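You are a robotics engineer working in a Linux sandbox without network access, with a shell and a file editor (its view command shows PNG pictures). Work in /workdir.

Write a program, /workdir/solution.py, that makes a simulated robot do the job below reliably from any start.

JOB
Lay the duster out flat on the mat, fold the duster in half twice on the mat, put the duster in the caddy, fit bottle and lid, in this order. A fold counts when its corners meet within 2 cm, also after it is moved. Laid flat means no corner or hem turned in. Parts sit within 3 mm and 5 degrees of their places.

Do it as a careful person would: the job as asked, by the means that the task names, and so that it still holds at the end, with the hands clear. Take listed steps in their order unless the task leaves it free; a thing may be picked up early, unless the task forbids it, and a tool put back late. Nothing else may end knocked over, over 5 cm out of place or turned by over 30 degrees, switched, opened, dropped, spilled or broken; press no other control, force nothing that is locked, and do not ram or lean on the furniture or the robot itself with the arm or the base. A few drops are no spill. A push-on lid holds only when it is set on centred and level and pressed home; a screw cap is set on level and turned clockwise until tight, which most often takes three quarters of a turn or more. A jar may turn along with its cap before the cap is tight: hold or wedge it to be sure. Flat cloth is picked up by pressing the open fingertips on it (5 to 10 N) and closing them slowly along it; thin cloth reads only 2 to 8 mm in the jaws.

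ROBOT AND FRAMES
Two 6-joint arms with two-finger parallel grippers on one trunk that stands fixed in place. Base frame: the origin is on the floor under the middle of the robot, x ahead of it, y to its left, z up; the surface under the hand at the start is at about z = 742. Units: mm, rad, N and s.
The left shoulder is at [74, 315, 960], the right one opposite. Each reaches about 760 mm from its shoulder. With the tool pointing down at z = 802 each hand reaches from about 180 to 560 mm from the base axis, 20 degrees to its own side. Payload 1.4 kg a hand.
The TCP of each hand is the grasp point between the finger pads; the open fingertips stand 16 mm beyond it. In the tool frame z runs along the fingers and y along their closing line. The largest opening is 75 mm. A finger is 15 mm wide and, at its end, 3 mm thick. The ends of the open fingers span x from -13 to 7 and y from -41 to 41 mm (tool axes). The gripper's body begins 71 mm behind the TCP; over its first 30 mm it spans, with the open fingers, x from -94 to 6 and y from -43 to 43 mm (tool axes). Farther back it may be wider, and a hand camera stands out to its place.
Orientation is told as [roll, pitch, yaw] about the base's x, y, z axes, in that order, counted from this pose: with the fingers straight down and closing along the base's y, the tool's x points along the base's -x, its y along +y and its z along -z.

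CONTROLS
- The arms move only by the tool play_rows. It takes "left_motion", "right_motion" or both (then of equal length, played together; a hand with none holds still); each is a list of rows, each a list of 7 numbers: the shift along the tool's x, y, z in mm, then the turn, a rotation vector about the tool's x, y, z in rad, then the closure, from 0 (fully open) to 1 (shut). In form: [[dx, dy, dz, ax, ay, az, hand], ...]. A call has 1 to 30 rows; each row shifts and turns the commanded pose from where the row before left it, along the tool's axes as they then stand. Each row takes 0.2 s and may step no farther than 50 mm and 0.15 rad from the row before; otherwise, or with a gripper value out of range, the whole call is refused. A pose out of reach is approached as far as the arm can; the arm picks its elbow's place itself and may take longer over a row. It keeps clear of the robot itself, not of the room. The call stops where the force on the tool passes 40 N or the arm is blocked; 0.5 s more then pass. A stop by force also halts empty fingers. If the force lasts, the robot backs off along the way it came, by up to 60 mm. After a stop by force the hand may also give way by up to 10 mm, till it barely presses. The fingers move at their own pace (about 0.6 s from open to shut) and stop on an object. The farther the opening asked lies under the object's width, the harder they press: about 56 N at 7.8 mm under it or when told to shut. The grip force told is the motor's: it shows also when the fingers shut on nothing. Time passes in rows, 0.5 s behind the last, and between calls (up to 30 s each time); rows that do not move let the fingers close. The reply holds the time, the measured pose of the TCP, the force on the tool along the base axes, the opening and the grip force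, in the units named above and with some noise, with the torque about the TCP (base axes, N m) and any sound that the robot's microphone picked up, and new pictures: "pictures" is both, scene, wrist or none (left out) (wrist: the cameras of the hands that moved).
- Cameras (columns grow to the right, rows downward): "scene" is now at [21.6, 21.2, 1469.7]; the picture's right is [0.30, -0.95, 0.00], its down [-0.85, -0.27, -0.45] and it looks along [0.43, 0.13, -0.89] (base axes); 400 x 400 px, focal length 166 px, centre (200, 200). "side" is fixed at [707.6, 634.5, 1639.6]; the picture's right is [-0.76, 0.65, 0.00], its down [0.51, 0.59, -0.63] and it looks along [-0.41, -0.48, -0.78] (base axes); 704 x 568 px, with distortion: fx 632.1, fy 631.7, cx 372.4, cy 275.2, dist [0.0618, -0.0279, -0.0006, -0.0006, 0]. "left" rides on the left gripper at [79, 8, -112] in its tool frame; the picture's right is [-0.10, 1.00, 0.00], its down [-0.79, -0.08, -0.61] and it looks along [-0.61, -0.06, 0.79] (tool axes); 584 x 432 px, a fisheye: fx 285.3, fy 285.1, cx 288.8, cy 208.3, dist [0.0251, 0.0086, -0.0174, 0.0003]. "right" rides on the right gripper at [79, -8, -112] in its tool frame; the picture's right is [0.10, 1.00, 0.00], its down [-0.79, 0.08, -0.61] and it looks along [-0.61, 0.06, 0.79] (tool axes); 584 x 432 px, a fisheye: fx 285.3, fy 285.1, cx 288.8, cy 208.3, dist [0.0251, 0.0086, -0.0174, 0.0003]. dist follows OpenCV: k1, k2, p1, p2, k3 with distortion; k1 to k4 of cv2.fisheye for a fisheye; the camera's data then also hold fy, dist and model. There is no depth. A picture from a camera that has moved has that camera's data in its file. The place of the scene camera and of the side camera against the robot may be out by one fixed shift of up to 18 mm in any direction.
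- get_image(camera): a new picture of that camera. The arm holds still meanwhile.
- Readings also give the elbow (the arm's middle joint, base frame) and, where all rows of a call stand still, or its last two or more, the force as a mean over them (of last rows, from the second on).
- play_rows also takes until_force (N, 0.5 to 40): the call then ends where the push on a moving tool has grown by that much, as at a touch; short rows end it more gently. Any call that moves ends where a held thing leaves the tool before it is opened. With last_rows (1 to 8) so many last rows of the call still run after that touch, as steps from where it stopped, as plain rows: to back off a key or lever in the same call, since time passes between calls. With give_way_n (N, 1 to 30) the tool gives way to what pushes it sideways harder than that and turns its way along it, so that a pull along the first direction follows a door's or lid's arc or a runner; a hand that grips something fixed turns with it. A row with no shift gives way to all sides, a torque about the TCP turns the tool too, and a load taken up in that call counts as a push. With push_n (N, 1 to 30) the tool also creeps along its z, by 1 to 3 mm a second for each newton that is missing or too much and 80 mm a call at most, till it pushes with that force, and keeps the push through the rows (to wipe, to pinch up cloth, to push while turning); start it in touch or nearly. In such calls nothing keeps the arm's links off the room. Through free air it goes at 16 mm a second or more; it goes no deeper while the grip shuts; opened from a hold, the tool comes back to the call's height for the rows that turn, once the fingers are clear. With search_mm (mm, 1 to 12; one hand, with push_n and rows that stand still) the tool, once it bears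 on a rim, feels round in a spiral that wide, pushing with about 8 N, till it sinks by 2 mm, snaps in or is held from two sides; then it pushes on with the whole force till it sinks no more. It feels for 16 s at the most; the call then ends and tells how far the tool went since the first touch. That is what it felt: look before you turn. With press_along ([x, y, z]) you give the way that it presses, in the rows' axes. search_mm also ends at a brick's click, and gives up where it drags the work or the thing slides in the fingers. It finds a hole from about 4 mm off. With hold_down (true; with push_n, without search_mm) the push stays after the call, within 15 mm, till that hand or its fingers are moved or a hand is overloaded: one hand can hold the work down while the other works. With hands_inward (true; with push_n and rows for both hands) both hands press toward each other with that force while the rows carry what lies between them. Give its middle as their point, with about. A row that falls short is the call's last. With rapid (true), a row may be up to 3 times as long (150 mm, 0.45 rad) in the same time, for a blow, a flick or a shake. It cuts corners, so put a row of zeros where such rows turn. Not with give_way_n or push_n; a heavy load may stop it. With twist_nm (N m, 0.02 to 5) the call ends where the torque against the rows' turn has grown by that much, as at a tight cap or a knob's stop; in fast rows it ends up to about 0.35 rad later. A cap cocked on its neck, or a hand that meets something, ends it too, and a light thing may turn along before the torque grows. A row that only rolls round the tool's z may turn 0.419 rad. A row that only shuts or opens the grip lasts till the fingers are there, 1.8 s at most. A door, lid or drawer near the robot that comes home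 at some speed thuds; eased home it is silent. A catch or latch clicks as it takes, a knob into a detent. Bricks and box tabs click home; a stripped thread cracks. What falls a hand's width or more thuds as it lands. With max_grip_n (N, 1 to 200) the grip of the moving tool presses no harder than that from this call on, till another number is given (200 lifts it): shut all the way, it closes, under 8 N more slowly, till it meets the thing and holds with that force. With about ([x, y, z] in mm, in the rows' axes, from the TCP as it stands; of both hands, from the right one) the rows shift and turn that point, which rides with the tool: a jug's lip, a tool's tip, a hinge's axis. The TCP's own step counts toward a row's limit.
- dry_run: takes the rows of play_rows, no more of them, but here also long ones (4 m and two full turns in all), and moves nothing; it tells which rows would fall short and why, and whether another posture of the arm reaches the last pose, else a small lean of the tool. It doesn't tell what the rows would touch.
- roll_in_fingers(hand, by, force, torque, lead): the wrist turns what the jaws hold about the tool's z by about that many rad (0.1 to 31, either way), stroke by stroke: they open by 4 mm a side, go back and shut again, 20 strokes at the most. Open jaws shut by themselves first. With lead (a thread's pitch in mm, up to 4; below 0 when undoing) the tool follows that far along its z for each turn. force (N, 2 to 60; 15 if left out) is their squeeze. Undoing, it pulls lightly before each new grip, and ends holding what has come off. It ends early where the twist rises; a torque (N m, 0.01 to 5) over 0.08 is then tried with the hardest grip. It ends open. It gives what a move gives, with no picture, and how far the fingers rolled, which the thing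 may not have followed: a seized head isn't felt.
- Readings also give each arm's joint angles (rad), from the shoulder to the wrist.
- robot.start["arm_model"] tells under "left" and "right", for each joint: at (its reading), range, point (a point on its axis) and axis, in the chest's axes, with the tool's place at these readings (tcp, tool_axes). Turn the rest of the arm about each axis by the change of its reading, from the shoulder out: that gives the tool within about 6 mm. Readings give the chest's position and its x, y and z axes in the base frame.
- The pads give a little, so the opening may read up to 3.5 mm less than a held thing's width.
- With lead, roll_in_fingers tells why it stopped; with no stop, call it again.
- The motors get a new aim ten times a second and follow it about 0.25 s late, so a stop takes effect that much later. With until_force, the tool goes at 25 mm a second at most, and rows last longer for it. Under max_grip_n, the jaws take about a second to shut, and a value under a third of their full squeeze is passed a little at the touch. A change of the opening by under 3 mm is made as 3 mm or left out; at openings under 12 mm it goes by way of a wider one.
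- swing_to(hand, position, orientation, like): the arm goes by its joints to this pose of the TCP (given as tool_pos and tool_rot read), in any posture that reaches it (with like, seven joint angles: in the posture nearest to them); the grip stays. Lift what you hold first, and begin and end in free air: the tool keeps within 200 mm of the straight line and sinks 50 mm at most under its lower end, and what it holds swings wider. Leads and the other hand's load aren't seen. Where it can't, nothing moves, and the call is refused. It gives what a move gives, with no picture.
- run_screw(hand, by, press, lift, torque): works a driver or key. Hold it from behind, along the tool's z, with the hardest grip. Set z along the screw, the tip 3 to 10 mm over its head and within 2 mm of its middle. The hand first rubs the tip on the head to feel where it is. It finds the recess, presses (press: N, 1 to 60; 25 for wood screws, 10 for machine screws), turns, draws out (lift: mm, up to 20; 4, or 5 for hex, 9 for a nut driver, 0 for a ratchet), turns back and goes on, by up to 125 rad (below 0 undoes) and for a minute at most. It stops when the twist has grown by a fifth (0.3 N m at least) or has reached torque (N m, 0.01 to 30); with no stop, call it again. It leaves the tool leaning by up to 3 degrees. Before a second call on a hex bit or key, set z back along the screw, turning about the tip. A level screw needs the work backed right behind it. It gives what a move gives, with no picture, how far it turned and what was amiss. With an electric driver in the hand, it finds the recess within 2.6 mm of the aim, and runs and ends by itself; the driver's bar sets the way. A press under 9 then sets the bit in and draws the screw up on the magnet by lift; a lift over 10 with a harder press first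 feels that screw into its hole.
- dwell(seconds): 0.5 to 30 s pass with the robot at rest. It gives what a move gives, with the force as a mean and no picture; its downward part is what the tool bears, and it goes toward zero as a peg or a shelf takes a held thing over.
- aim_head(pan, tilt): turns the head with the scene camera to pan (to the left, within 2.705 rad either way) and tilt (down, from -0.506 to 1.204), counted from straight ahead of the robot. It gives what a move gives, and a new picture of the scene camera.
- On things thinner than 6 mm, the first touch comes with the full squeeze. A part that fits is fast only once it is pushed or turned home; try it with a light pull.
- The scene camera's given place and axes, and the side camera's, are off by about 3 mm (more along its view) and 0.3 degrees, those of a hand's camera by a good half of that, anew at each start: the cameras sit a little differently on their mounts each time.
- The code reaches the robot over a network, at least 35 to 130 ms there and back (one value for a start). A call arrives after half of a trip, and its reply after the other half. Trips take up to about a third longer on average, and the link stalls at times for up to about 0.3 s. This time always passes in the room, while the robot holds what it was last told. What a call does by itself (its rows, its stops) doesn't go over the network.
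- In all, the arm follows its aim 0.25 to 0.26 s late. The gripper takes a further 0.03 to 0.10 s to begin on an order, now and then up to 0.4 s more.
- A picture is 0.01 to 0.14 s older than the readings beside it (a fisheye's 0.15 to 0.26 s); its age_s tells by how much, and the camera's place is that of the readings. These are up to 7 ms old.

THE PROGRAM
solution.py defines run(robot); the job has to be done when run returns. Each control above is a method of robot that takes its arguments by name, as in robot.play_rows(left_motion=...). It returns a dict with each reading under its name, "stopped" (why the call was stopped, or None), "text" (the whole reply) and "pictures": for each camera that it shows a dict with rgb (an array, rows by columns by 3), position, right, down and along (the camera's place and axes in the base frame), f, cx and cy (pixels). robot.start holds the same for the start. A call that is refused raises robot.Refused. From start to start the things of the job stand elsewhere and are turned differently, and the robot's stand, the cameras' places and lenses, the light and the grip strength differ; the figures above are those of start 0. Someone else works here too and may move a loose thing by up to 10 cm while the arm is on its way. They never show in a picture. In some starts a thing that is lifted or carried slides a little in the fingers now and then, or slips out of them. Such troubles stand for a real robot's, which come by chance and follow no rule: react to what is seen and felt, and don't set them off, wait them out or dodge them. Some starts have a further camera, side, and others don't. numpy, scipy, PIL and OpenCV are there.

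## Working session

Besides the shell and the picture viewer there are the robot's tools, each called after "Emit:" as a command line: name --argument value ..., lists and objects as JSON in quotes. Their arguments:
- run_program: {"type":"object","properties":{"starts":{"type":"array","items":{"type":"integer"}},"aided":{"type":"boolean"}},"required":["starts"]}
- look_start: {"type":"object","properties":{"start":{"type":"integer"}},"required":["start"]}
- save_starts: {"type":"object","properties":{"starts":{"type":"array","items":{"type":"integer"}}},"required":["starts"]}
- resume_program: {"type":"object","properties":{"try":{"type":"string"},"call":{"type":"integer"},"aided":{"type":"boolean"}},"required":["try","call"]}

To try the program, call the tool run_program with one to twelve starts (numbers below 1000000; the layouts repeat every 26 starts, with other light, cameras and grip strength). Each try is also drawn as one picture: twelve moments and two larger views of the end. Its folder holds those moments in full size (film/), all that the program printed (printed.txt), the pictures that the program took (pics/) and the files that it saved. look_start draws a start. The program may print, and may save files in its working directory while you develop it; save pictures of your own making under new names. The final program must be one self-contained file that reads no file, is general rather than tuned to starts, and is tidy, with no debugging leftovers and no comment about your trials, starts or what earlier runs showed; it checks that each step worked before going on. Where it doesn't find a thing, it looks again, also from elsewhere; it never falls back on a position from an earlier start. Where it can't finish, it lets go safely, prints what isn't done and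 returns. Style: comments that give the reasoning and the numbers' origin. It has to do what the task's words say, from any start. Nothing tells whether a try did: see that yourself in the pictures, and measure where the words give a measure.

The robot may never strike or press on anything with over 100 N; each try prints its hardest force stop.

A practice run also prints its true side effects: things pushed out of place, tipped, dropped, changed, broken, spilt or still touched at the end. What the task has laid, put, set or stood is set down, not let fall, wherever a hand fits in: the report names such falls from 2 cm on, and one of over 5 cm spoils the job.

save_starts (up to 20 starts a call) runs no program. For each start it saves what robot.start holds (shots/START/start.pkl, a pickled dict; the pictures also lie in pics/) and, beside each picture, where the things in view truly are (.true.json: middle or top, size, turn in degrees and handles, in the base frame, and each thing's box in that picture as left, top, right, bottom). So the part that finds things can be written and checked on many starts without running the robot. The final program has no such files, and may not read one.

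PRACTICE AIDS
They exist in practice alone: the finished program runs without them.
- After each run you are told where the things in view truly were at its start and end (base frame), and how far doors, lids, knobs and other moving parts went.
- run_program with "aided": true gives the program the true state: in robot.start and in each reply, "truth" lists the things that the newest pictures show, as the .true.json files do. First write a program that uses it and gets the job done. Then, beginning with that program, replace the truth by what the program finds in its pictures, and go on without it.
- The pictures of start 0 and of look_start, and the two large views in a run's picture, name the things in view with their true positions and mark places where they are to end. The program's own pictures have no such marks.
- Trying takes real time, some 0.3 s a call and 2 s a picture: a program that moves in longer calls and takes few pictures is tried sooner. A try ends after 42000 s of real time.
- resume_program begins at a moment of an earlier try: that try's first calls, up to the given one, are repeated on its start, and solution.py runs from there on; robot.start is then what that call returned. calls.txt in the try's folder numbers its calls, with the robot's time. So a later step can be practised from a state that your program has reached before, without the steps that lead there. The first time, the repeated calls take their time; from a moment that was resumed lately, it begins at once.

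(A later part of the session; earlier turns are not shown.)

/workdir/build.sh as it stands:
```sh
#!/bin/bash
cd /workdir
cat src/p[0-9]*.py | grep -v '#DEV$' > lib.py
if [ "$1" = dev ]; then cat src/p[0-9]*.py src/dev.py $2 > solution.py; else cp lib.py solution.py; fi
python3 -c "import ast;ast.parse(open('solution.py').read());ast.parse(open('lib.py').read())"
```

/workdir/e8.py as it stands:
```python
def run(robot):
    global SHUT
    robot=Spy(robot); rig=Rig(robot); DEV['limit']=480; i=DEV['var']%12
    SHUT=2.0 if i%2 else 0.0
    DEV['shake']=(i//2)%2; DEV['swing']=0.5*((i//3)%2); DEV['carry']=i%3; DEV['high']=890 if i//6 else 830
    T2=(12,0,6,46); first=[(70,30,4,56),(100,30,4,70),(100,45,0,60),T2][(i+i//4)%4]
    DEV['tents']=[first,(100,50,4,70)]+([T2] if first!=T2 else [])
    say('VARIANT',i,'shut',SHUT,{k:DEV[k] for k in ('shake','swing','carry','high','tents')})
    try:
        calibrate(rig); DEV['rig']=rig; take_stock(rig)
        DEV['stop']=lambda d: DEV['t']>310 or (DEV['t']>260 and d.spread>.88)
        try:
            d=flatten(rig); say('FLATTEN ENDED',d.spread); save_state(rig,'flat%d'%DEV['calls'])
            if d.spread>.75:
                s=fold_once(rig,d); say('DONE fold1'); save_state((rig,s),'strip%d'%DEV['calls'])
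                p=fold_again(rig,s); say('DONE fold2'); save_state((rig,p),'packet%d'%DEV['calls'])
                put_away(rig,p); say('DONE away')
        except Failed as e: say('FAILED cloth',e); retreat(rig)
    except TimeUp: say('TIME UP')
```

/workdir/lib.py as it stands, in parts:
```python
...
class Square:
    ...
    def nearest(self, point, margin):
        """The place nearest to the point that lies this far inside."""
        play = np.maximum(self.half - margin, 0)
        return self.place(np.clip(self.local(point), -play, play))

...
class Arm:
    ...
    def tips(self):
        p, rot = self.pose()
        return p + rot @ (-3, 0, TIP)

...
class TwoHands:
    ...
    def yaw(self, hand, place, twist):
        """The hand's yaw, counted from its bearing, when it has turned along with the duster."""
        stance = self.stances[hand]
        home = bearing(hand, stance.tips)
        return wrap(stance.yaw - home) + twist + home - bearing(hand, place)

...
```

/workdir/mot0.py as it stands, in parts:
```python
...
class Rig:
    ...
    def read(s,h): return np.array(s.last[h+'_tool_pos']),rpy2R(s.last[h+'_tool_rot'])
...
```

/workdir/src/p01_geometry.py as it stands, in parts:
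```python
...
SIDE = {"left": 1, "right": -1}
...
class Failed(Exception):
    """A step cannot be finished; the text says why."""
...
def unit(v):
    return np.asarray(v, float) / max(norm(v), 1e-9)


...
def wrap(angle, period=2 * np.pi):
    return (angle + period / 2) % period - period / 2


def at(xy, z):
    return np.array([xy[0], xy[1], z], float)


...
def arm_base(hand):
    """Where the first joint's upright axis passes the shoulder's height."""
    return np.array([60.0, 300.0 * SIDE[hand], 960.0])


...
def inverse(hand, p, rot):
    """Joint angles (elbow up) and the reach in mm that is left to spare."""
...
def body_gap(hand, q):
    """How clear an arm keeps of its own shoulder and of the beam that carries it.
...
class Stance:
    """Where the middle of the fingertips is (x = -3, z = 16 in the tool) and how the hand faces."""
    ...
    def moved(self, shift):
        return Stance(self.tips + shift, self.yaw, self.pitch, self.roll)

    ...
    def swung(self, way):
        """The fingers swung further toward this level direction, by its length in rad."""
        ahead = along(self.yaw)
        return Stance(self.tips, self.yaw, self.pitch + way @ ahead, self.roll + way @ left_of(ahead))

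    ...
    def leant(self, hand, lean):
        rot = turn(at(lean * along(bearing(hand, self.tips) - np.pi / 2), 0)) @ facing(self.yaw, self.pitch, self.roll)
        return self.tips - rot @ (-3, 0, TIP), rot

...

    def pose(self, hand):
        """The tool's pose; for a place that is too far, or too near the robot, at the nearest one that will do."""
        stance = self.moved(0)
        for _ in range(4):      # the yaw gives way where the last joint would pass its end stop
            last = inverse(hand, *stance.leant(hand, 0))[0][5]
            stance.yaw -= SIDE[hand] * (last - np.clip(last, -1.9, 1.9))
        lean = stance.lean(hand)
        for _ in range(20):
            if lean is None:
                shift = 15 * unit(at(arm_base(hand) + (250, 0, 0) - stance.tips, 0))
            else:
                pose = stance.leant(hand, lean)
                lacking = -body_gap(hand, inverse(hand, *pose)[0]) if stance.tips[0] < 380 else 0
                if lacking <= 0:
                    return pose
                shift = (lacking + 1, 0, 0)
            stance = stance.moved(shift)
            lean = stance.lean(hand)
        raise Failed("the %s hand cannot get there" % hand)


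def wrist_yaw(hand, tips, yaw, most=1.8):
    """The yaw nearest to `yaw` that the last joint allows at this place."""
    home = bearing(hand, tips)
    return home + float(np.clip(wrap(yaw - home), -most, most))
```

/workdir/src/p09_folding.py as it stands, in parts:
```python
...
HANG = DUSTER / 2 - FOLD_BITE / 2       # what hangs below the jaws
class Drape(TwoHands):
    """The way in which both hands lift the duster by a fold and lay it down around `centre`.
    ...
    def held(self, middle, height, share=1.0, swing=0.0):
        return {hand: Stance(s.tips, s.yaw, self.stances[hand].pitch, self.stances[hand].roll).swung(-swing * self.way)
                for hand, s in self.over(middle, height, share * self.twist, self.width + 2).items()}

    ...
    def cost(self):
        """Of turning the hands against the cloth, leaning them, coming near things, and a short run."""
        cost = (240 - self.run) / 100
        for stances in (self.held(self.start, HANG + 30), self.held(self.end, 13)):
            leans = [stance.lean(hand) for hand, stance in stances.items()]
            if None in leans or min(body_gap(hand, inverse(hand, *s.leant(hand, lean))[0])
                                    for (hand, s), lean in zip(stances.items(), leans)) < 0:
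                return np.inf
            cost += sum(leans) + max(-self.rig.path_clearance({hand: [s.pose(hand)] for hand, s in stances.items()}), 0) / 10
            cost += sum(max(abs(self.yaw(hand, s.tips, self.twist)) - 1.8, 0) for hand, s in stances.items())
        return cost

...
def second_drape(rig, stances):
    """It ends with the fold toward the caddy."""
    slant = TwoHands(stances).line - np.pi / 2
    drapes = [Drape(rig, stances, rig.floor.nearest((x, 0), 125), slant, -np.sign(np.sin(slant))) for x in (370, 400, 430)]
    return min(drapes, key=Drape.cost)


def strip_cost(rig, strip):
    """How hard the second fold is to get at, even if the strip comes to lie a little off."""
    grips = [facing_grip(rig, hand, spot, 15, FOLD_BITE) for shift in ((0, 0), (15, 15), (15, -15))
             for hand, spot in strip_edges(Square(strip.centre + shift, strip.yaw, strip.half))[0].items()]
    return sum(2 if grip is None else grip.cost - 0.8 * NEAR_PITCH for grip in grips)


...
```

```bash
cd /workdir; python3 - <<'E'
s=open('src/p01_geometry.py').read()
old=s[s.index("    def pose(self, hand):"):s.index("def wrist_yaw")]
new='''    def eased(self, hand):
        """With the yaw turned back where the last joint would pass its end stop."""
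        stance = self.moved(0)
        for _ in range(4):
            last = inverse(hand, *stance.leant(hand, 0))[0][5]
            if abs(last) <= 1.905:
                break
            stance.yaw -= SIDE[hand] * (last - np.clip(last, -1.9, 1.9))
        return stance

    def pose(self, hand):
        """The tool's pose; for a place that is too far, or too near the robot, at the nearest one that will do."""
        stance = self
        for _ in range(20):
            stance = stance.eased(hand)
            lean = stance.lean(hand)
            if lean is None:
                shift = 15 * unit(at(arm_base(hand) + (250, 0, 0) - stance.tips, 0))
            else:
                pose = stance.leant(hand, lean)
                lacking = -body_gap(hand, inverse(hand, *pose)[0]) if stance.tips[0] < 380 else 0
                if lacking <= 0:
                    return pose
                shift = (lacking + 1, 0, 0)
            stance = stance.moved(shift)
        raise Failed("the %s hand cannot get there" % hand)


'''
open('src/p01_geometry.py','w').write(s.replace(old,new))
s=open('src/p09_folding.py').read()
s=s.replace('''        return {hand: Stance(s.tips, s.yaw, self.stances[hand].pitch, self.stances[hand].roll).swung(-swing * self.way)
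''','''        return {hand: Stance(s.tips, s.yaw, self.stances[hand].pitch, self.stances[hand].roll).swung(-swing * self.way).eased(hand)
''')
s=s.replace("for stances in (self.held(self.start, HANG + 30), self.held(self.end, 13)):","for stances in (self.held(self.start, HANG + 30), self.held(self.end + 30 * self.way, 13)):")
s=s.replace("cost += sum(max(abs(self.yaw(hand, s.tips, self.twist)) - 1.8, 0) for hand, s in stances.items())","cost += sum(abs(wrap(s.yaw - self.stances[hand].yaw - self.twist)) for hand, s in stances.items())")
s=s.replace("drapes = [Drape(rig, stances, rig.floor.nearest((x, 0), 125), slant, -np.sign(np.sin(slant))) for x in (370, 400, 430)]","drapes = [Drape(rig, stances, rig.floor.nearest(wish, 125), slant, -np.sign(np.sin(slant)))\n              for wish in product((370, 400, 430, 460), (-30, 10, 50))]")
open('src/p09_folding.py','w').write(s)
E
./build.sh dev e8.py; python3 t32.py | cut -c1-230
export OMP_NUM_THREADS=1 OPENBLAS_NUM_THREADS=1; for n in 3 4; do echo $n; done | xargs -P2 -I{} sh -c 'python3 mock.py {} 2>&1 | tail -4; grep -E "FAILED|DONE|TIME|drape |FOLD|TENT" /tmp/mock_start{}/dev.txt | cut -c1-100; echo'
```

```text
(380.0, -50.0) 210 [(-1.6, -0.0), (1.6, -0.0)] c [390. -50.] tw -1.00 way [ 0.5 -0.8] run 160 cost 1.54 pc 14 1.9s | right [np.float64(0.5), np.float64(0.5)] [400. -30.] [-0.8 -0.5] 240 0.57 pc 13
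(380.0, 0.0) 210 [(-1.6, -0.0), (1.6, -0.0)] c [390.   0.] tw -0.85 way [ 0.7 -0.8] run 160 cost 1.29 pc 17 2.1s | right [np.float64(0.5), np.float64(0.5)] [400.  10.] [-0.8 -0.7] 240 0.72 pc 12
(380.0, 100.0) 210 [(1.5, -0.0), (1.6, -0.0)] c [390. 100.] tw -1.00 way [ 0.5 -0.8] run 160 cost 0.95 pc 9 1.6s | right [np.float64(0.5), np.float64(0.5)] [430.  15.] [-0.8 -0.5] 220 0.87 pc 3
(380.0, 150.0) 210 [(1.6, -0.0), (1.6, -0.0)] c [390.  94.] tw -1.00 way [ 0.5 -0.8] run 160 cost 0.94 pc 8 1.1s | right [np.float64(0.5), np.float64(0.5)] [430.  65.] [-0.8 -0.5] 220 0.96 pc 3
(430.0, -50.0) 210 [(-1.6, -0.0), (1.6, -0.0)] c [430.   0.] tw -1.00 way [-0.5  0.8] run 240 cost 1.41 pc 6 2.3s | left [np.float64(0.5), np.float64(0.5)] [400. -30.] [-0.8 -0.5] 240 0.57 pc 34
(430.0, 50.0) 210 [(-1.6, -0.0), (1.6, -0.0)] c [391.   5.] tw -0.85 way [ 0.7 -0.8] run 160 cost 1.31 pc 18 1.9s | right [np.float64(0.5), np.float64(0.5)] [400.  50.] [-0.8 -0.7] 240 0.79 pc 32
(430.0, 150.0) 210 [(1.6, -0.0), (1.6, -0.0)] c [396.  94.] tw -1.00 way [ 0.5 -0.8] run 160 cost 0.97 pc 8 1.0s | right [np.float64(0.5), np.float64(0.5)] [400.  65.] [-0.8 -0.5] 240 1.15 pc -4
(480.0, 0.0) 210 [(1.4, -0.0), (1.6, -0.0)] c [447.  -0.] tw -1.15 way [-0.4  0.9] run 230 cost 1.17 pc 14 2.0s | left [np.float64(0.5), np.float64(0.5)] [395.  10.] [-0.9 -0.4] 240 0.51 pc 33
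(480.0, 0.0) 175 [(1.4, -0.0), (1.6, -0.0)] c [447.  -0.] tw -1.15 way [-0.4  0.9] run 230 cost 1.17 pc 14 1.4s | left [np.float64(0.5), np.float64(0.5)] [395.  10.] [-0.9 -0.4] 240 0.51 pc 33
(480.0, 50.0) 210 [(1.4, -0.0), (1.6, -0.0)] c [447.  50.] tw -1.15 way [-0.4  0.9] run 230 cost 1.00 pc 13 1.1s | left [np.float64(0.5), np.float64(0.5)] [395.  50.] [-0.9 -0.4] 240 0.58 pc 24
(480.0, 50.0) 175 [(1.4, -0.0), (1.6, -0.0)] c [447.  32.] tw -1.15 way [-0.4  0.9] run 210 cost 1.18 pc 13 1.2s | left [np.float64(0.5), np.float64(0.5)] [395.  50.] [-0.9 -0.4] 240 0.58 pc 24
(480.0, 150.0) 210 [(-1.6, -0.0), (1.6, -0.0)] c [447. 150.] tw 1.15 way [0.4 0.9] run 190 cost 2.07 pc 1 1.2s | left [np.float64(1.0), np.float64(0.5)] [460.  65.] [ 0.9 -0.4] 240 0.46 pc -4
(480.0, 150.0) 175 [(-1.6, -0.0), (1.6, -0.0)] c [447. 132.] tw 1.15 way [0.4 0.9] run 190 cost 2.01 pc 0 1.3s | left [np.float64(1.0), np.float64(0.5)] [460.  65.] [ 0.9 -0.4] 240 0.46 pc -4
(530.0, 100.0) 210 [(-1.6, -0.0), (-1.3, -0.0)] c [497. 100.] tw 1.15 way [0.4 0.9] run 190 cost 1.92 pc 22 1.7s | left [np.float64(0.5), np.float64(0.5)] [460.  50.] [ 0.9 -0.4] 190 1.07 pc -4
(530.0, 100.0) 175 [(-1.6, -0.0), (-1.3, -0.0)] c [497.  82.] tw 1.15 way [0.4 0.9] run 190 cost 1.83 pc 22 1.5s | left [np.float64(0.5), np.float64(0.5)] [460.  50.] [ 0.9 -0.4] 190 1.07 pc -4
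(530.0, 150.0) 210 [(1.6, -0.0), (1.6, 0.2)] c [491. 150.] tw -0.85 way [-0.7  0.8] run 220 cost 1.03 pc 43 1.4s | NO
(530.0, 150.0) 175 [(-1.6, -0.0), (1.6, 0.2)] c [497. 132.] tw 1.15 way [0.4 0.9] run 190 cost 3.86 pc 11 1.6s | left [np.float64(1.0), np.float64(0.5)] [460.  65.] [ 0.9 -0.4] 190 0.96 pc -4
laid [418.40424121 -94.74676097] [ 0.57841447 -0.81574304] [ 0.07553397 -0.99714323]
laid [355.31888347 -67.45625002] [-0.80565701 -0.5923823 ] [-0.83629585 -0.54827844]
3 ended 307.99999999999983
[123 203s] drape [390.  -50.1] twist -1.00 way [ 54.1 -84.1] run 160 width 263.31 cost 1.54
[135 222s] FOLD size [145.3 292.7] at [386.3 -52.9] yaw -0.95 stray -0.75 0.86 spread 0.49 gaps [ 69
[135 222s] DONE fold1
[147 239s] TENT 12 0 6 46 gap -2.45
[157 251s] drape [400. -30.] twist 0.00 way [-81.6 -57.9] run 240 width 93.83 cost 0.58
[169 275s] FOLD size [145.7 146.7] at [394.7 -37. ] yaw 3.78 stray -0.72 0.59 spread 0.25 gaps [ 69.
[169 275s] DONE fold2
[193 308s] FOLD size [139.9 220. ] at [ 338. -435.] yaw -0.00 stray -0.76 0.08 spread 0.36 gaps [ 69
[193 308s] DONE away

laid [428.77959837 -42.18385883] [ 0.66470773 -0.74710349] [ 0.58045025 -0.81429571]
laid [364.81205086 -28.65681245] [-0.79965783 -0.60045595] [-0.77367471 -0.63358302]
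4 ended 292.8
[110 184s] drape [390.   -0.5] twist -0.85 way [ 66.  -75.1] run 160 width 263.36 cost 1.29
[122 203s] FOLD size [145.7 292.2] at [392.3  -4.2] yaw -0.84 stray -0.95 0.90 spread 0.49 gaps [ 92
[122 203s] DONE fold1
[134 223s] TENT 100 30 4 70 gap -0.31
[144 235s] drape [400.  10.] twist 0.00 way [-74.7 -66.5] run 240 width 109.06 cost 0.75
[156 258s] FOLD size [145.7 146.9] at [403.9   1.7] yaw -2.50 stray -0.72 0.44 spread 0.25 gaps [ 92
[156 258s] DONE fold2
[180 293s] FOLD size [140.  219.5] at [ 388.  -385.2] yaw -0.00 stray -0.74 0.45 spread 0.36 gaps [ 
[180 293s] DONE away
```

```bash
cd /workdir; sed -i 's/return sum(2 if grip is None else/return sum(4 if grip is None else/' src/p09_folding.py; ./build.sh dev e8.py
```

```text
(no output)
```

Emit:
run_program --starts '[26,27,28,29,30,31,32,33,34,35,36,37]' --aided true

```text
start 26: the program ran to its end; ended at 341 s after 199 calls; force stops 0; side effects: none; picture: runs/013_start26/film.png
truly, at the start (base frame, mm): duster middle [467.0, 121.0, 766.0], its own corners [[461.0, 108.0, 743.0], [478.0, 26.0, 743.0], [466.0, 182.0, 780.0], [530.0, 202.0, 743.0]], 20% lying open; mat top [380.0, 100.0, 742.0], turned -90.0 degrees; caddy top [340.0, -245.0, 744.0], turned -90.0 degrees; polish bottle middle [534.0, 366.0, 792.0], turned 109.0 degrees; caddy lid middle [282.0, 457.0, 760.0], turned -96.0 degrees; caddy middle [364.0, -245.0, 767.0], turned -90.0 degrees
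truly, at the end (base frame, mm): duster middle [412.0, 83.0, 748.0], its own corners [[555.0, 149.0, 743.0], [282.0, 177.0, 744.0], [305.0, -15.0, 743.0], [515.0, -24.0, 743.0]], 73% lying open; mat top [380.0, 100.0, 742.0], turned -90.0 degrees; caddy top [340.0, -245.0, 744.0], turned -90.0 degrees; polish bottle middle [534.0, 366.0, 792.0], turned 109.0 degrees; caddy lid middle [282.0, 457.0, 760.0], turned -96.0 degrees; leaflet middle [715.0, 216.0, 873.0], turned -81.0 degrees; caddy middle [364.0, -245.0, 767.0], turned -90.0 degrees
arm can
while opening out the duster: no clear way for the arm
while backing off: left hand out of reach, approached as far as the arm can
while backing off: left hand out of reach, approached as far as the arm can
while backing off: left hand out of reach, approached as far as the arm can
while opening out the duster: no clear way for the arm
while backing off: left hand out of reach, approached as far as the arm can
while backing off: left hand out of reach, approached as far as the arm can
while backing off: left hand out of reach, approached as far as the arm can
while opening out the duster: no clear way for the arm
while backing off: left hand out of reach, approached as far as the arm can
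while backing off: left hand out of reach, approached as far as the arm can
while backing off: left hand out of reach, approached as far as the arm can
while opening out the duster: no clear way for the arm
while backing off: left hand out of reach, approached as far as the arm can
while backing off: left hand out of reach, approached as far as the arm can
while backing off: left hand out of reach, approached as far as the arm can
while opening out the duster: no clear way for the arm
while backing off: left hand out of reach, approached as far as the arm can
while backing off: left hand out of reach, approached as far as the arm can
while backing off: left hand out of reach, approached as far as the arm can
while opening out the duster: no clear way for the arm
while backing off: left hand out of reach, approached as far as the arm can
while backing off: left hand out of reach, approached as far as the arm can
while backing off: left hand out of reach, approached as far as the arm can
while opening out the duster: no clear way for the arm
while backing off: left hand out of reach, approached as far as the arm can
while backing off: left hand out of reach, approached as far as the arm can
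while backing off: left hand out of reach, approached as far as the arm can
while opening out the duster: no clear way for the arm
while backing off: left hand out of reach, approached as far as the arm can
while backing off: left hand out of reach, approached as far as the arm can
while backing off: left hand out of reach, approached as far as the arm can
while backing off: left hand out of reach, approached as far as the arm can
while backing off: left hand out of reach, approached as far as the arm can
while backing off: left hand out of reach, approached as far as the arm can

start 27: the program crashed; ended at 61 s after 27 calls; force stops 0; side effects: lc duster is still touched; picture: runs/013_start27/film.png
truly, at the start (base frame, mm): duster middle [525.0, 111.0, 762.0], its own corners [[526.0, 112.0, 743.0], [572.0, 33.0, 743.0], [507.0, 166.0, 758.0], [540.0, 235.0, 744.0]], 23% lying open; mat top [480.0, 100.0, 742.0], turned -90.0 degrees; caddy top [440.0, -245.0, 744.0], turned -90.0 degrees; polish bottle middle [554.0, 347.0, 792.0], turned 99.0 degrees; caddy lid middle [420.0, 531.0, 760.0], turned -156.0 degrees; caddy middle [464.0, -245.0, 767.0], turned -90.0 degrees
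truly, at the end (base frame, mm): duster middle [525.0, 111.0, 761.0], its own corners [[527.0, 111.0, 743.0], [572.0, 33.0, 743.0], [510.0, 166.0, 750.0], [521.0, 227.0, 743.0]], 22% lying open; mat top [480.0, 100.0, 742.0], turned -90.0 degrees; caddy top [440.0, -245.0, 744.0], turned -90.0 degrees; polish bottle middle [554.0, 347.0, 792.0], turned 99.0 degrees; caddy lid middle [420.0, 531.0, 760.0], turned -156.0 degrees; caddy middle [464.0, -245.0, 767.0], turned -90.0 degrees; leaflet middle [851.0, 158.0, 873.0], turned -91.0 degrees
Traceback (most recent call last):
  File "solution.py", line 2530, in run
    d=flatten(rig); say('FLATTEN ENDED',d.spread); save_state(rig,'flat%d'%DEV['calls'])
  File "solution.py", line 1780, in flatten
    spread_once(rig, duster, stuck * failed, style, pinched)
    ~~~~~~~~~~~^^^^^^^^^^^^^^^^^^^^^^^^^^^^^^^^^^^^^^^^^^^^^
  File "solution.py", line 1736, in spread_once
    hands = take_hold(rig, grips, style)
  File "solution.py", line 1466, in take_hold
    pinch(rig, grips)
    ~~~~~^^^^^^^^^^^^
  File "solution.py", line 1457, in pinch
    rig.rub({hand: grip.shift(grip.stance) for hand, grip in grips.items()}, dict.fromkeys(grips, SHUT), force, 6, still=2)
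    ~~~~~~~^^^^^^^^^^^^^^^^^^^^^^^^^^^^^^^^^^^^^^^^^^^^^^^^^^^^^^^^^^^^^^^^^^^^^^^^^^^^^^^^^^^^^^^^^^^^^^^^^^^^^^^^^^^^^^^^
  File "solution.py", line 769, in rub
    self.play(commands, still)
    ~~~~~~~~~^^^^^^^^^^^^^^^^^
  File "solution.py", line 686, in play
    done = min(first + (int(row.group(1)) if row else 30), len(steps[hand]) - 1)
                                                               ~~~~~^^^^^^
KeyError: 'right'

start 28: the program ran to its end; ended at 419 s after 234 calls; force stops 0; side effects: none; picture: runs/013_start28/film.png
truly, at the start (base frame, mm): duster middle [542.0, 91.0, 765.0], its own corners [[535.0, 91.0, 743.0], [545.0, -10.0, 750.0], [521.0, 119.0, 774.0], [565.0, 200.0, 744.0]], 22% lying open; mat top [480.0, 100.0, 742.0], turned -90.0 degrees; caddy top [440.0, -245.0, 744.0], turned -90.0 degrees; polish bottle middle [553.0, 457.0, 792.0], turned -142.0 degrees; caddy lid middle [397.0, 516.0, 760.0], turned -178.0 degrees; caddy middle [464.0, -245.0, 767.0], turned -90.0 degrees
truly, at the end (base frame, mm): duster middle [420.0, -267.0, 754.0], its own corners [[478.0, -177.0, 752.0], [471.0, -192.0, 745.0], [462.0, -189.0, 745.0], [449.0, -190.0, 753.0]], 24% lying open; mat top [480.0, 100.0, 742.0], turned -90.0 degrees; caddy top [439.0, -247.0, 744.0], turned -90.0 degrees; polish bottle middle [553.0, 457.0, 792.0], turned -142.0 degrees; caddy lid middle [397.0, 516.0, 760.0], turned -178.0 degrees; caddy middle [463.0, -247.0, 767.0], turned -90.0 degrees
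while opening out the duster: left hand out of reach, approached as far as the arm can
while backing off: right hand out of reach, approached as far as the arm can
while backing off: right hand out of reach, approached as far as the arm can
while backing off: right hand out of reach, approached as far as the arm can
while opening out the duster: left hand out of reach, approached as far as the arm can
while backing off: right hand out of reach, approached as far as the arm can
while backing off: right hand out of reach, approached as far as the arm can
while backing off: right hand out of reach, approached as far as the arm can
while opening out the duster: left hand out of reach, approached as far as the arm can
while backing off: right hand out of reach, approached as far as the arm can
while backing off: right hand out of reach, approached as far as the arm can
while backing off: right hand out of reach, approached as far as the arm can
while opening out the duster: left hand out of reach, approached as far as the arm can
while backing off: right hand out of reach, approached as far as the arm can
while backing off: right hand out of reach, approached as far as the arm can
while backing off: right hand out of reach, approached as far as the arm can

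start 29: the program crashed; ended at 81 s after 41 calls; force stops 0; side effects: lc duster is still touched; picture: runs/013_start29/film.png
truly, at the start (base frame, mm): duster middle [386.0, -31.0, 763.0], its own corners [[382.0, -41.0, 743.0], [383.0, -110.0, 750.0], [350.0, 10.0, 779.0], [417.0, 42.0, 743.0]], 21% lying open; mat top [380.0, -50.0, 742.0], turned -90.0 degrees; caddy top [340.0, -395.0, 744.0], turned -90.0 degrees; polish bottle middle [560.0, 243.0, 792.0], turned -115.0 degrees; caddy lid middle [325.0, 324.0, 760.0], turned -91.0 degrees; caddy middle [364.0, -395.0, 767.0], turned -90.0 degrees
truly, at the end (base frame, mm): duster middle [332.0, -202.0, 770.0], its own corners [[340.0, -96.0, 749.0], [396.0, -107.0, 743.0], [269.0, -271.0, 801.0], [307.0, -231.0, 779.0]], 22% lying open; mat top [380.0, -50.0, 742.0], turned -90.0 degrees; caddy top [340.0, -395.0, 744.0], turned -90.0 degrees; polish bottle middle [560.0, 243.0, 792.0], turned -115.0 degrees; caddy lid middle [325.0, 324.0, 760.0], turned -91.0 degrees; caddy middle [364.0, -395.0, 767.0], turned -90.0 degrees; leaflet middle [741.0, -67.0, 873.0], turned -98.0 degrees
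Traceback (most recent call last):
  File "solution.py", line 2530, in run
    d=flatten(rig); say('FLATTEN ENDED',d.spread); save_state(rig,'flat%d'%DEV['calls'])
  File "solution.py", line 1780, in flatten
    spread_once(rig, duster, stuck * failed, style, pinched)
    ~~~~~~~~~~~^^^^^^^^^^^^^^^^^^^^^^^^^^^^^^^^^^^^^^^^^^^^^
  File "solution.py", line 1744, in spread_once
    take_hold(rig, grips, style)
    ~~~~~~~~~^^^^^^^^^^^^^^^^^^^
  File "solution.py", line 1466, in take_hold
    pinch(rig, grips)
    ~~~~~^^^^^^^^^^^^
  File "solution.py", line 1457, in pinch
    rig.rub({hand: grip.shift(grip.stance) for hand, grip in grips.items()}, dict.fromkeys(grips, SHUT), force, 6, still=2)
    ~~~~~~~^^^^^^^^^^^^^^^^^^^^^^^^^^^^^^^^^^^^^^^^^^^^^^^^^^^^^^^^^^^^^^^^^^^^^^^^^^^^^^^^^^^^^^^^^^^^^^^^^^^^^^^^^^^^^^^^
  File "solution.py", line 769, in rub
    self.play(commands, still)
    ~~~~~~~~~^^^^^^^^^^^^^^^^^
  File "solution.py", line 686, in play
    done = min(first + (int(row.group(1)) if row else 30), len(steps[hand]) - 1)
                                                               ~~~~~^^^^^^
KeyError: 'right'

start 30: the program ran to its end; ended at 361 s after 221 calls; force stops 0; side effects: none; picture: runs/013_start30/film.png
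truly, at the start (base frame, mm): duster middle [530.0, -29.0, 764.0], its own corners [[512.0, -37.0, 746.0], [493.0, -127.0, 743.0], [572.0, 23.0, 767.0], [587.0, 59.0, 743.0]], 25% lying open; mat top [430.0, 0.0, 742.0], turned -90.0 degrees; caddy top [390.0, -345.0, 744.0], turned -90.0 degrees; polish bottle middle [546.0, 307.0, 792.0], turned -159.0 degrees; caddy lid middle [359.0, 375.0, 760.0], turned -109.0 degrees; caddy middle [414.0, -345.0, 767.0], turned -90.0 degrees
truly, at the end (base frame, mm): duster middle [405.0, -7.0, 750.0], its own corners [[476.0, 92.0, 752.0], [300.0, -69.0, 745.0], [269.0, -58.0, 743.0], [464.0, 127.0, 743.0]], 42% lying open; mat top [430.0, 0.0, 742.0], turned -90.0 degrees; caddy top [390.0, -345.0, 744.0], turned -90.0 degrees; polish bottle middle [546.0, 307.0, 792.0], turned -159.0 degrees; caddy lid middle [359.0, 375.0, 760.0], turned -109.0 degrees; caddy middle [414.0, -345.0, 767.0], turned -90.0 degrees
while opening out the duster: left hand out of reach, approached as far as the arm can
while backing off: left hand out of reach, approached as far as the arm can
while backing off: left hand out of reach, approached as far as the arm can
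while backing off: left hand out of reach, approached as far as the arm can

start 31: the program ran to its end; ended at 352 s after 190 calls; force stops 0; side effects: lc duster is still touched; picture: runs/013_start31/film.png
truly, at the start (base frame, mm): duster middle [405.0, 96.0, 761.0], its own corners [[407.0, 100.0, 743.0], [412.0, 8.0, 743.0], [405.0, 139.0, 763.0], [465.0, 178.0, 744.0]], 21% lying open; mat top [380.0, 150.0, 742.0], turned -90.0 degrees; caddy top [340.0, -195.0, 744.0], turned -90.0 degrees; polish bottle middle [290.0, 602.0, 792.0], turned 86.0 degrees; caddy lid middle [307.0, 418.0, 761.0], turned 178.0 degrees; caddy middle [364.0, -195.0, 767.0], turned -90.0 degrees
truly, at the end (base frame, mm): duster middle [311.0, 208.0, 968.0], its own corners [[367.0, 188.0, 898.0], [264.0, 204.0, 818.0], [273.0, 206.0, 876.0], [373.0, 220.0, 1017.0]], 14% lying open; mat top [380.0, 150.0, 742.0], turned -90.0 degrees; caddy top [340.0, -195.0, 744.0], turned -90.0 degrees; polish bottle middle [290.0, 602.0, 792.0], turned 86.0 degrees; caddy lid middle [307.0, 418.0, 761.0], turned 178.0 degrees; caddy middle [364.0, -195.0, 767.0], turned -90.0 degrees; leaflet middle [721.0, 262.0, 873.0], turned -80.0 degrees

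start 32: the program ran to its end; ended at 377 s after 194 calls; force stops 0; side effects: none; picture: runs/013_start32/film.png
truly, at the start (base frame, mm): duster middle [467.0, 32.0, 763.0], its own corners [[451.0, 24.0, 746.0], [493.0, -43.0, 761.0], [436.0, 91.0, 767.0], [462.0, 144.0, 744.0]], 20% lying open; mat top [480.0, 50.0, 742.0], turned -90.0 degrees; caddy top [440.0, -295.0, 744.0], turned -90.0 degrees; polish bottle middle [507.0, 321.0, 792.0], turned 44.0 degrees; caddy lid middle [517.0, 499.0, 760.0], turned 166.0 degrees; caddy middle [464.0, -295.0, 767.0], turned -90.0 degrees
truly, at the end (base frame, mm): duster middle [388.0, 104.0, 755.0], its own corners [[326.0, 37.0, 743.0], [477.0, 204.0, 752.0], [458.0, 223.0, 743.0], [280.0, 11.0, 743.0]], 26% lying open; mat top [480.0, 50.0, 742.0], turned -90.0 degrees; caddy top [440.0, -295.0, 744.0], turned -90.0 degrees; polish bottle middle [507.0, 321.0, 792.0], turned 44.0 degrees; caddy lid middle [517.0, 499.0, 760.0], turned 166.0 degrees; caddy middle [464.0, -295.0, 767.0], turned -90.0 degrees

start 33: the program ran to its end; ended at 388 s after 213 calls; force stops 0; side effects: none; picture: runs/013_start33/film.png
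truly, at the start (base frame, mm): duster middle [399.0, 76.0, 761.0], its own corners [[392.0, 62.0, 743.0], [414.0, -21.0, 746.0], [360.0, 146.0, 772.0], [415.0, 189.0, 743.0]], 25% lying open; mat top [380.0, 100.0, 742.0], turned -90.0 degrees; caddy top [340.0, -245.0, 744.0], turned -90.0 degrees; polish bottle middle [583.0, 398.0, 792.0], turned 11.0 degrees; caddy lid middle [336.0, 450.0, 760.0], turned 46.0 degrees; caddy middle [364.0, -245.0, 767.0], turned -90.0 degrees
truly, at the end (base frame, mm): duster middle [461.0, 47.0, 751.0], its own corners [[433.0, 172.0, 758.0], [462.0, -116.0, 745.0], [500.0, -75.0, 750.0], [393.0, 141.0, 754.0]], 38% lying open; mat top [380.0, 100.0, 742.0], turned -90.0 degrees; caddy top [336.0, -248.0, 744.0], turned -90.0 degrees; polish bottle middle [583.0, 398.0, 792.0], turned 11.0 degrees; caddy lid middle [336.0, 450.0, 760.0], turned 46.0 degrees; caddy middle [361.0, -248.0, 767.0], turned -90.0 degrees; leaflet middle [741.0, 70.0, 873.0], turned -95.0 degrees
while opening out the duster: left hand out of reach, approached as far as the arm can
while backing off: left hand out of reach, approached as far as the arm can
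while backing off: left hand out of reach, approached as far as the arm can
while backing off: left hand out of reach, approached as far as the arm can
while opening out the duster: left hand out of reach, approached as far as the arm can
while backing off: left hand out of reach, approached as far as the arm can
while backing off: left hand out of reach, approached as far as the arm can
while backing off: left hand out of reach, approached as far as the arm can

start 34: the program ran to its end; ended at 367 s after 197 calls; force stops 0; side effects: none; picture: runs/013_start34/film.png
truly, at the start (base frame, mm): duster middle [508.0, 116.0, 766.0], its own corners [[512.0, 105.0, 743.0], [532.0, 33.0, 746.0], [475.0, 153.0, 775.0], [523.0, 207.0, 744.0]], 20% lying open; mat top [430.0, 50.0, 742.0], turned -90.0 degrees; caddy top [390.0, -295.0, 744.0], turned -90.0 degrees; polish bottle middle [706.0, 302.0, 792.0], turned 102.0 degrees; caddy lid middle [423.0, 431.0, 760.0], turned 166.0 degrees; caddy middle [414.0, -295.0, 767.0], turned -90.0 degrees
truly, at the end (base frame, mm): duster middle [387.0, 50.0, 752.0], its own corners [[254.0, 9.0, 743.0], [447.0, 169.0, 751.0], [414.0, 140.0, 745.0], [280.0, 19.0, 757.0]], 38% lying open; mat top [430.0, 50.0, 742.0], turned -90.0 degrees; caddy top [390.0, -295.0, 744.0], turned -90.0 degrees; polish bottle middle [706.0, 302.0, 792.0], turned 102.0 degrees; caddy lid middle [423.0, 431.0, 760.0], turned 166.0 degrees; caddy middle [414.0, -295.0, 767.0], turned -90.0 degrees

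start 35: the program crashed; ended at 64 s after 35 calls; force stops 0; side effects: lc duster is still touched; picture: runs/013_start35/film.png
truly, at the start (base frame, mm): duster middle [598.0, 169.0, 762.0], its own corners [[583.0, 161.0, 743.0], [610.0, 75.0, 747.0], [609.0, 235.0, 768.0], [617.0, 263.0, 743.0]], 24% lying open; mat top [530.0, 150.0, 742.0], turned -90.0 degrees; caddy top [490.0, -195.0, 744.0], turned -90.0 degrees; polish bottle middle [708.0, 423.0, 792.0], turned 168.0 degrees; caddy lid middle [445.0, 467.0, 761.0], turned -143.0 degrees; caddy middle [514.0, -195.0, 767.0], turned -90.0 degrees
truly, at the end (base frame, mm): duster middle [600.0, 169.0, 760.0], its own corners [[583.0, 161.0, 743.0], [610.0, 75.0, 747.0], [624.0, 198.0, 761.0], [617.0, 263.0, 743.0]], 24% lying open; mat top [530.0, 150.0, 742.0], turned -90.0 degrees; caddy top [490.0, -195.0, 744.0], turned -90.0 degrees; polish bottle middle [708.0, 423.0, 792.0], turned 168.0 degrees; caddy lid middle [445.0, 467.0, 761.0], turned -143.0 degrees; leaflet middle [864.0, 133.0, 873.0], turned -90.0 degrees; caddy middle [514.0, -195.0, 767.0], turned -90.0 degrees
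Traceback (most recent call last):
  File "solution.py", line 2530, in run
    d=flatten(rig); say('FLATTEN ENDED',d.spread); save_state(rig,'flat%d'%DEV['calls'])
  File "solution.py", line 1780, in flatten
    spread_once(rig, duster, stuck * failed, style, pinched)
    ~~~~~~~~~~~^^^^^^^^^^^^^^^^^^^^^^^^^^^^^^^^^^^^^^^^^^^^^
  File "solution.py", line 1736, in spread_once
    hands = take_hold(rig, grips, style)
  File "solution.py", line 1474, in take_hold
    pinch(rig, {hand: min(choices, key=lambda g: g.cost + abs(wrap(g.stance.yaw - grip.stance.yaw)))})
    ~~~~~^^^^^^^^^^^^^^^^^^^^^^^^^^^^^^^^^^^^^^^^^^^^^^^^^^^^^^^^^^^^^^^^^^^^^^^^^^^^^^^^^^^^^^^^^^^^^
  File "solution.py", line 1457, in pinch
    rig.rub({hand: grip.shift(grip.stance) for hand, grip in grips.items()}, dict.fromkeys(grips, SHUT), force, 6, still=2)
    ~~~~~~~^^^^^^^^^^^^^^^^^^^^^^^^^^^^^^^^^^^^^^^^^^^^^^^^^^^^^^^^^^^^^^^^^^^^^^^^^^^^^^^^^^^^^^^^^^^^^^^^^^^^^^^^^^^^^^^^
  File "solution.py", line 769, in rub
    self.play(commands, still)
    ~~~~~~~~~^^^^^^^^^^^^^^^^^
  File "solution.py", line 686, in play
    done = min(first + (int(row.group(1)) if row else 30), len(steps[hand]) - 1)
                                                               ~~~~~^^^^^^
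KeyError: 'right'

start 36: the program ran to its end; ended at 326 s after 165 calls; force stops 0; side effects: none; picture: runs/013_start36/film.png
truly, at the start (base frame, mm): duster middle [447.0, 104.0, 764.0], its own corners [[449.0, 103.0, 744.0], [510.0, 50.0, 743.0], [449.0, 167.0, 769.0], [445.0, 226.0, 743.0]], 20% lying open; mat top [480.0, 100.0, 742.0], turned -90.0 degrees; caddy top [440.0, -245.0, 744.0], turned -90.0 degrees; polish bottle middle [564.0, 494.0, 792.0], turned -88.0 degrees; caddy lid middle [418.0, 580.0, 760.0], turned -96.0 degrees; caddy middle [464.0, -245.0, 767.0], turned -90.0 degrees
truly, at the end (base frame, mm): duster middle [519.0, 24.0, 751.0], its own corners [[465.0, 93.0, 743.0], [525.0, -45.0, 743.0], [396.0, -43.0, 744.0], [435.0, 146.0, 743.0]], 49% lying open; mat top [480.0, 100.0, 742.0], turned -90.0 degrees; caddy top [440.0, -245.0, 744.0], turned -90.0 degrees; polish bottle middle [564.0, 494.0, 792.0], turned -88.0 degrees; caddy lid middle [418.0, 580.0, 760.0], turned -96.0 degrees; caddy middle [464.0, -245.0, 767.0], turned -90.0 degrees
while opening out the duster: left hand out of reach, approached as far as the arm can
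while opening out the duster: stopped in row 17 (left hand): the arm was blocked (arm near the other arm); the commanded pose is now the measured one

start 37: the program crashed; ended at 53 s after 27 calls; force stops 0; side effects: lc duster is still touched; picture: runs/013_start37/film.png
truly, at the start (base frame, mm): duster middle [580.0, 109.0, 765.0], its own corners [[586.0, 107.0, 743.0], [646.0, 44.0, 743.0], [573.0, 174.0, 753.0], [574.0, 212.0, 744.0]], 23% lying open; mat top [530.0, 100.0, 742.0], turned -90.0 degrees; caddy top [490.0, -245.0, 744.0], turned -90.0 degrees; polish bottle middle [754.0, 393.0, 792.0], turned 179.0 degrees; caddy lid middle [492.0, 443.0, 760.0], turned -14.0 degrees; caddy middle [514.0, -245.0, 767.0], turned -90.0 degrees
truly, at the end (base frame, mm): duster middle [582.0, 110.0, 761.0], its own corners [[589.0, 107.0, 743.0], [646.0, 44.0, 743.0], [603.0, 171.0, 758.0], [574.0, 212.0, 744.0]], 23% lying open; mat top [530.0, 100.0, 742.0], turned -90.0 degrees; caddy top [490.0, -245.0, 744.0], turned -90.0 degrees; polish bottle middle [754.0, 393.0, 792.0], turned 179.0 degrees; caddy lid middle [492.0, 443.0, 760.0], turned -14.0 degrees; leaflet middle [866.0, 124.0, 873.0], turned -89.0 degrees; caddy middle [514.0, -245.0, 767.0], turned -90.0 degrees
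Traceback (most recent call last):
  File "solution.py", line 2530, in run
    d=flatten(rig); say('FLATTEN ENDED',d.spread); save_state(rig,'flat%d'%DEV['calls'])
  File "solution.py", line 1780, in flatten
    spread_once(rig, duster, stuck * failed, style, pinched)
    ~~~~~~~~~~~^^^^^^^^^^^^^^^^^^^^^^^^^^^^^^^^^^^^^^^^^^^^^
  File "solution.py", line 1736, in spread_once
    hands = take_hold(rig, grips, style)
  File "solution.py", line 1466, in take_hold
    pinch(rig, grips)
    ~~~~~^^^^^^^^^^^^
  File "solution.py", line 1457, in pinch
    rig.rub({hand: grip.shift(grip.stance) for hand, grip in grips.items()}, dict.fromkeys(grips, SHUT), force, 6, still=2)
    ~~~~~~~^^^^^^^^^^^^^^^^^^^^^^^^^^^^^^^^^^^^^^^^^^^^^^^^^^^^^^^^^^^^^^^^^^^^^^^^^^^^^^^^^^^^^^^^^^^^^^^^^^^^^^^^^^^^^^^^
  File "solution.py", line 769, in rub
    self.play(commands, still)
    ~~~~~~~~~^^^^^^^^^^^^^^^^^
  File "solution.py", line 686, in play
    done = min(first + (int(row.group(1)) if row else 30), len(steps[hand]) - 1)
                                                               ~~~~~^^^^^^
KeyError: 'right'
```

```bash
cd /workdir; for s in 26 28 30 33 36; do echo == $s; grep -E "SHORT|INSTEP|STOPPED|FAILED" runs/013_start$s/dev.txt | cut -c1-330 | head -8; done
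```

```text
== 26
[74 150s] STOPPED stopped in row 4 (left hand): the held thing left the tool; the commanded pose is now the measured one | 
[74 150s] SHORT []
[77 153s] INSTEP left [ 0.  -0.1  0.1]
[116 228s] INSTEP right [ 0.   0.2 -0.2]
[120 236s] SHORT ['row 22 (row 22: the arm would meet the other arm; short by 11.0 mm and 0.052 rad)']
[120 236s] FAILED left hand out of reach, approached as far as the arm can
[122 239s] SHORT ['row 1 (row 1: the arm would meet the other arm; short by 26.0 mm and 0.017 rad)']
[124 241s] SHORT ['row 1 (row 1: the arm would meet the other arm; short by 25.0 mm and 0.0 rad)']
== 28
[82 178s] SHORT ['row 18 (row 18: the arm would meet the other arm; short by 19.0 mm and 0.052 rad)']
[82 178s] FAILED left hand out of reach, approached as far as the arm can
[84 180s] SHORT ['row 1 (row 1: the arm would meet the other arm; short by 22.0 mm and 0.0 rad)']
[86 182s] SHORT ['row 1 (row 1: the arm would meet the other arm; short by 14.0 mm and 0.0 rad)']
[88 184s] SHORT ['row 1 (row 1: the arm would meet the other arm; short by 27.0 mm and 0.017 rad)']
[90 190s] INSTEP left [-0.8 -0.5 -3.3]
[92 193s] INSTEP right [ 2.2 -0.7  1. ]
[96 200s] SHORT ['row 19 (row 19: the arm would meet the other arm; short by 16.0 mm and 0.052 rad)']
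== 30
[123 212s] SHORT ['row 1 (row 1: the arm would meet the other arm; short by 15.0 mm and 0.017 rad)']
[123 212s] FAILED left hand out of reach, approached as far as the arm can
[125 214s] SHORT ['row 1 (row 1: the arm would meet the other arm; short by 26.0 mm and 0.0 rad)']
[127 216s] SHORT ['row 1 (row 1: the arm would meet the other arm; short by 21.0 mm and 0.0 rad)']
[129 218s] SHORT ['row 1 (row 1: the arm would meet the other arm; short by 17.0 mm and 0.0 rad)']
[131 225s] INSTEP left [-0.4 -0.1  0.3]
[133 227s] INSTEP right [ 3.4 -0.3  3.1]
[214 350s] SHORT ['row 6 (row 6: the arm would meet the other arm; short by 7.0 mm and 0.0 rad)']
== 33
[62 130s] SHORT ['row 2 (row 2: the arm would meet the other arm; short by 15.0 mm and 0.0 rad)']
[62 130s] FAILED left hand out of reach, approached as far as the arm can
[64 132s] SHORT ['row 1 (row 1: the arm would meet the other arm; short by 12.0 mm and 0.0 rad)', 'row 1 (row 1: the arm would meet the other arm; short by 20.0 mm and 0.0 rad)']
[66 134s] SHORT ['row 1 (row 1: the arm would meet the other arm; short by 24.0 mm and 0.0 rad)', 'row 1 (row 1: the arm would meet the other arm; short by 32.0 mm and 0.0 rad)']
[68 136s] SHORT ['row 1 (row 1: the arm would meet the other arm; short by 13.0 mm and 0.0 rad)', 'row 1 (row 1: the arm would meet the other arm; short by 14.0 mm and 0.0 rad)']
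[70 142s] INSTEP left [ 0.6  3.5 -3. ]
[72 144s] INSTEP right [ 3.6 -4.8 -1.6]
[91 178s] SHORT ['row 12 (row 12: the arm would meet the other arm; short by 24.0 mm and 0.122 rad)', 'row 12 (row 12: the arm would meet the other arm; short by 4.0 mm and 0.017 rad)']
== 36
[62 128s] SHORT ['row 1 (row 1: the arm would meet the other arm; short by 5.0 mm and 0.0 rad)']
[62 128s] FAILED left hand out of reach, approached as far as the arm can
[66 135s] INSTEP left [1.3 1.6 1.1]
[68 136s] INSTEP right [-2.1 -4.3  3.6]
[117 232s] STOPPED stopped in row 17 (left hand): the arm was blocked (arm near the other arm); the commanded pose is now the measured one | 
[117 232s] SHORT ['row 17 (row 17: the arm would meet the other arm; short by 8.0 mm and 0.035 rad)', 'row 17 (row 17: the arm would meet the other arm; short by 10.0 mm and 0.07 rad)']
[117 232s] FAILED stopped in row 17 (left hand): the arm was blocked (arm near the other arm); the commanded pose is now the measured one
[121 239s] INSTEP left [-6.  -4.5 -0.3]
```

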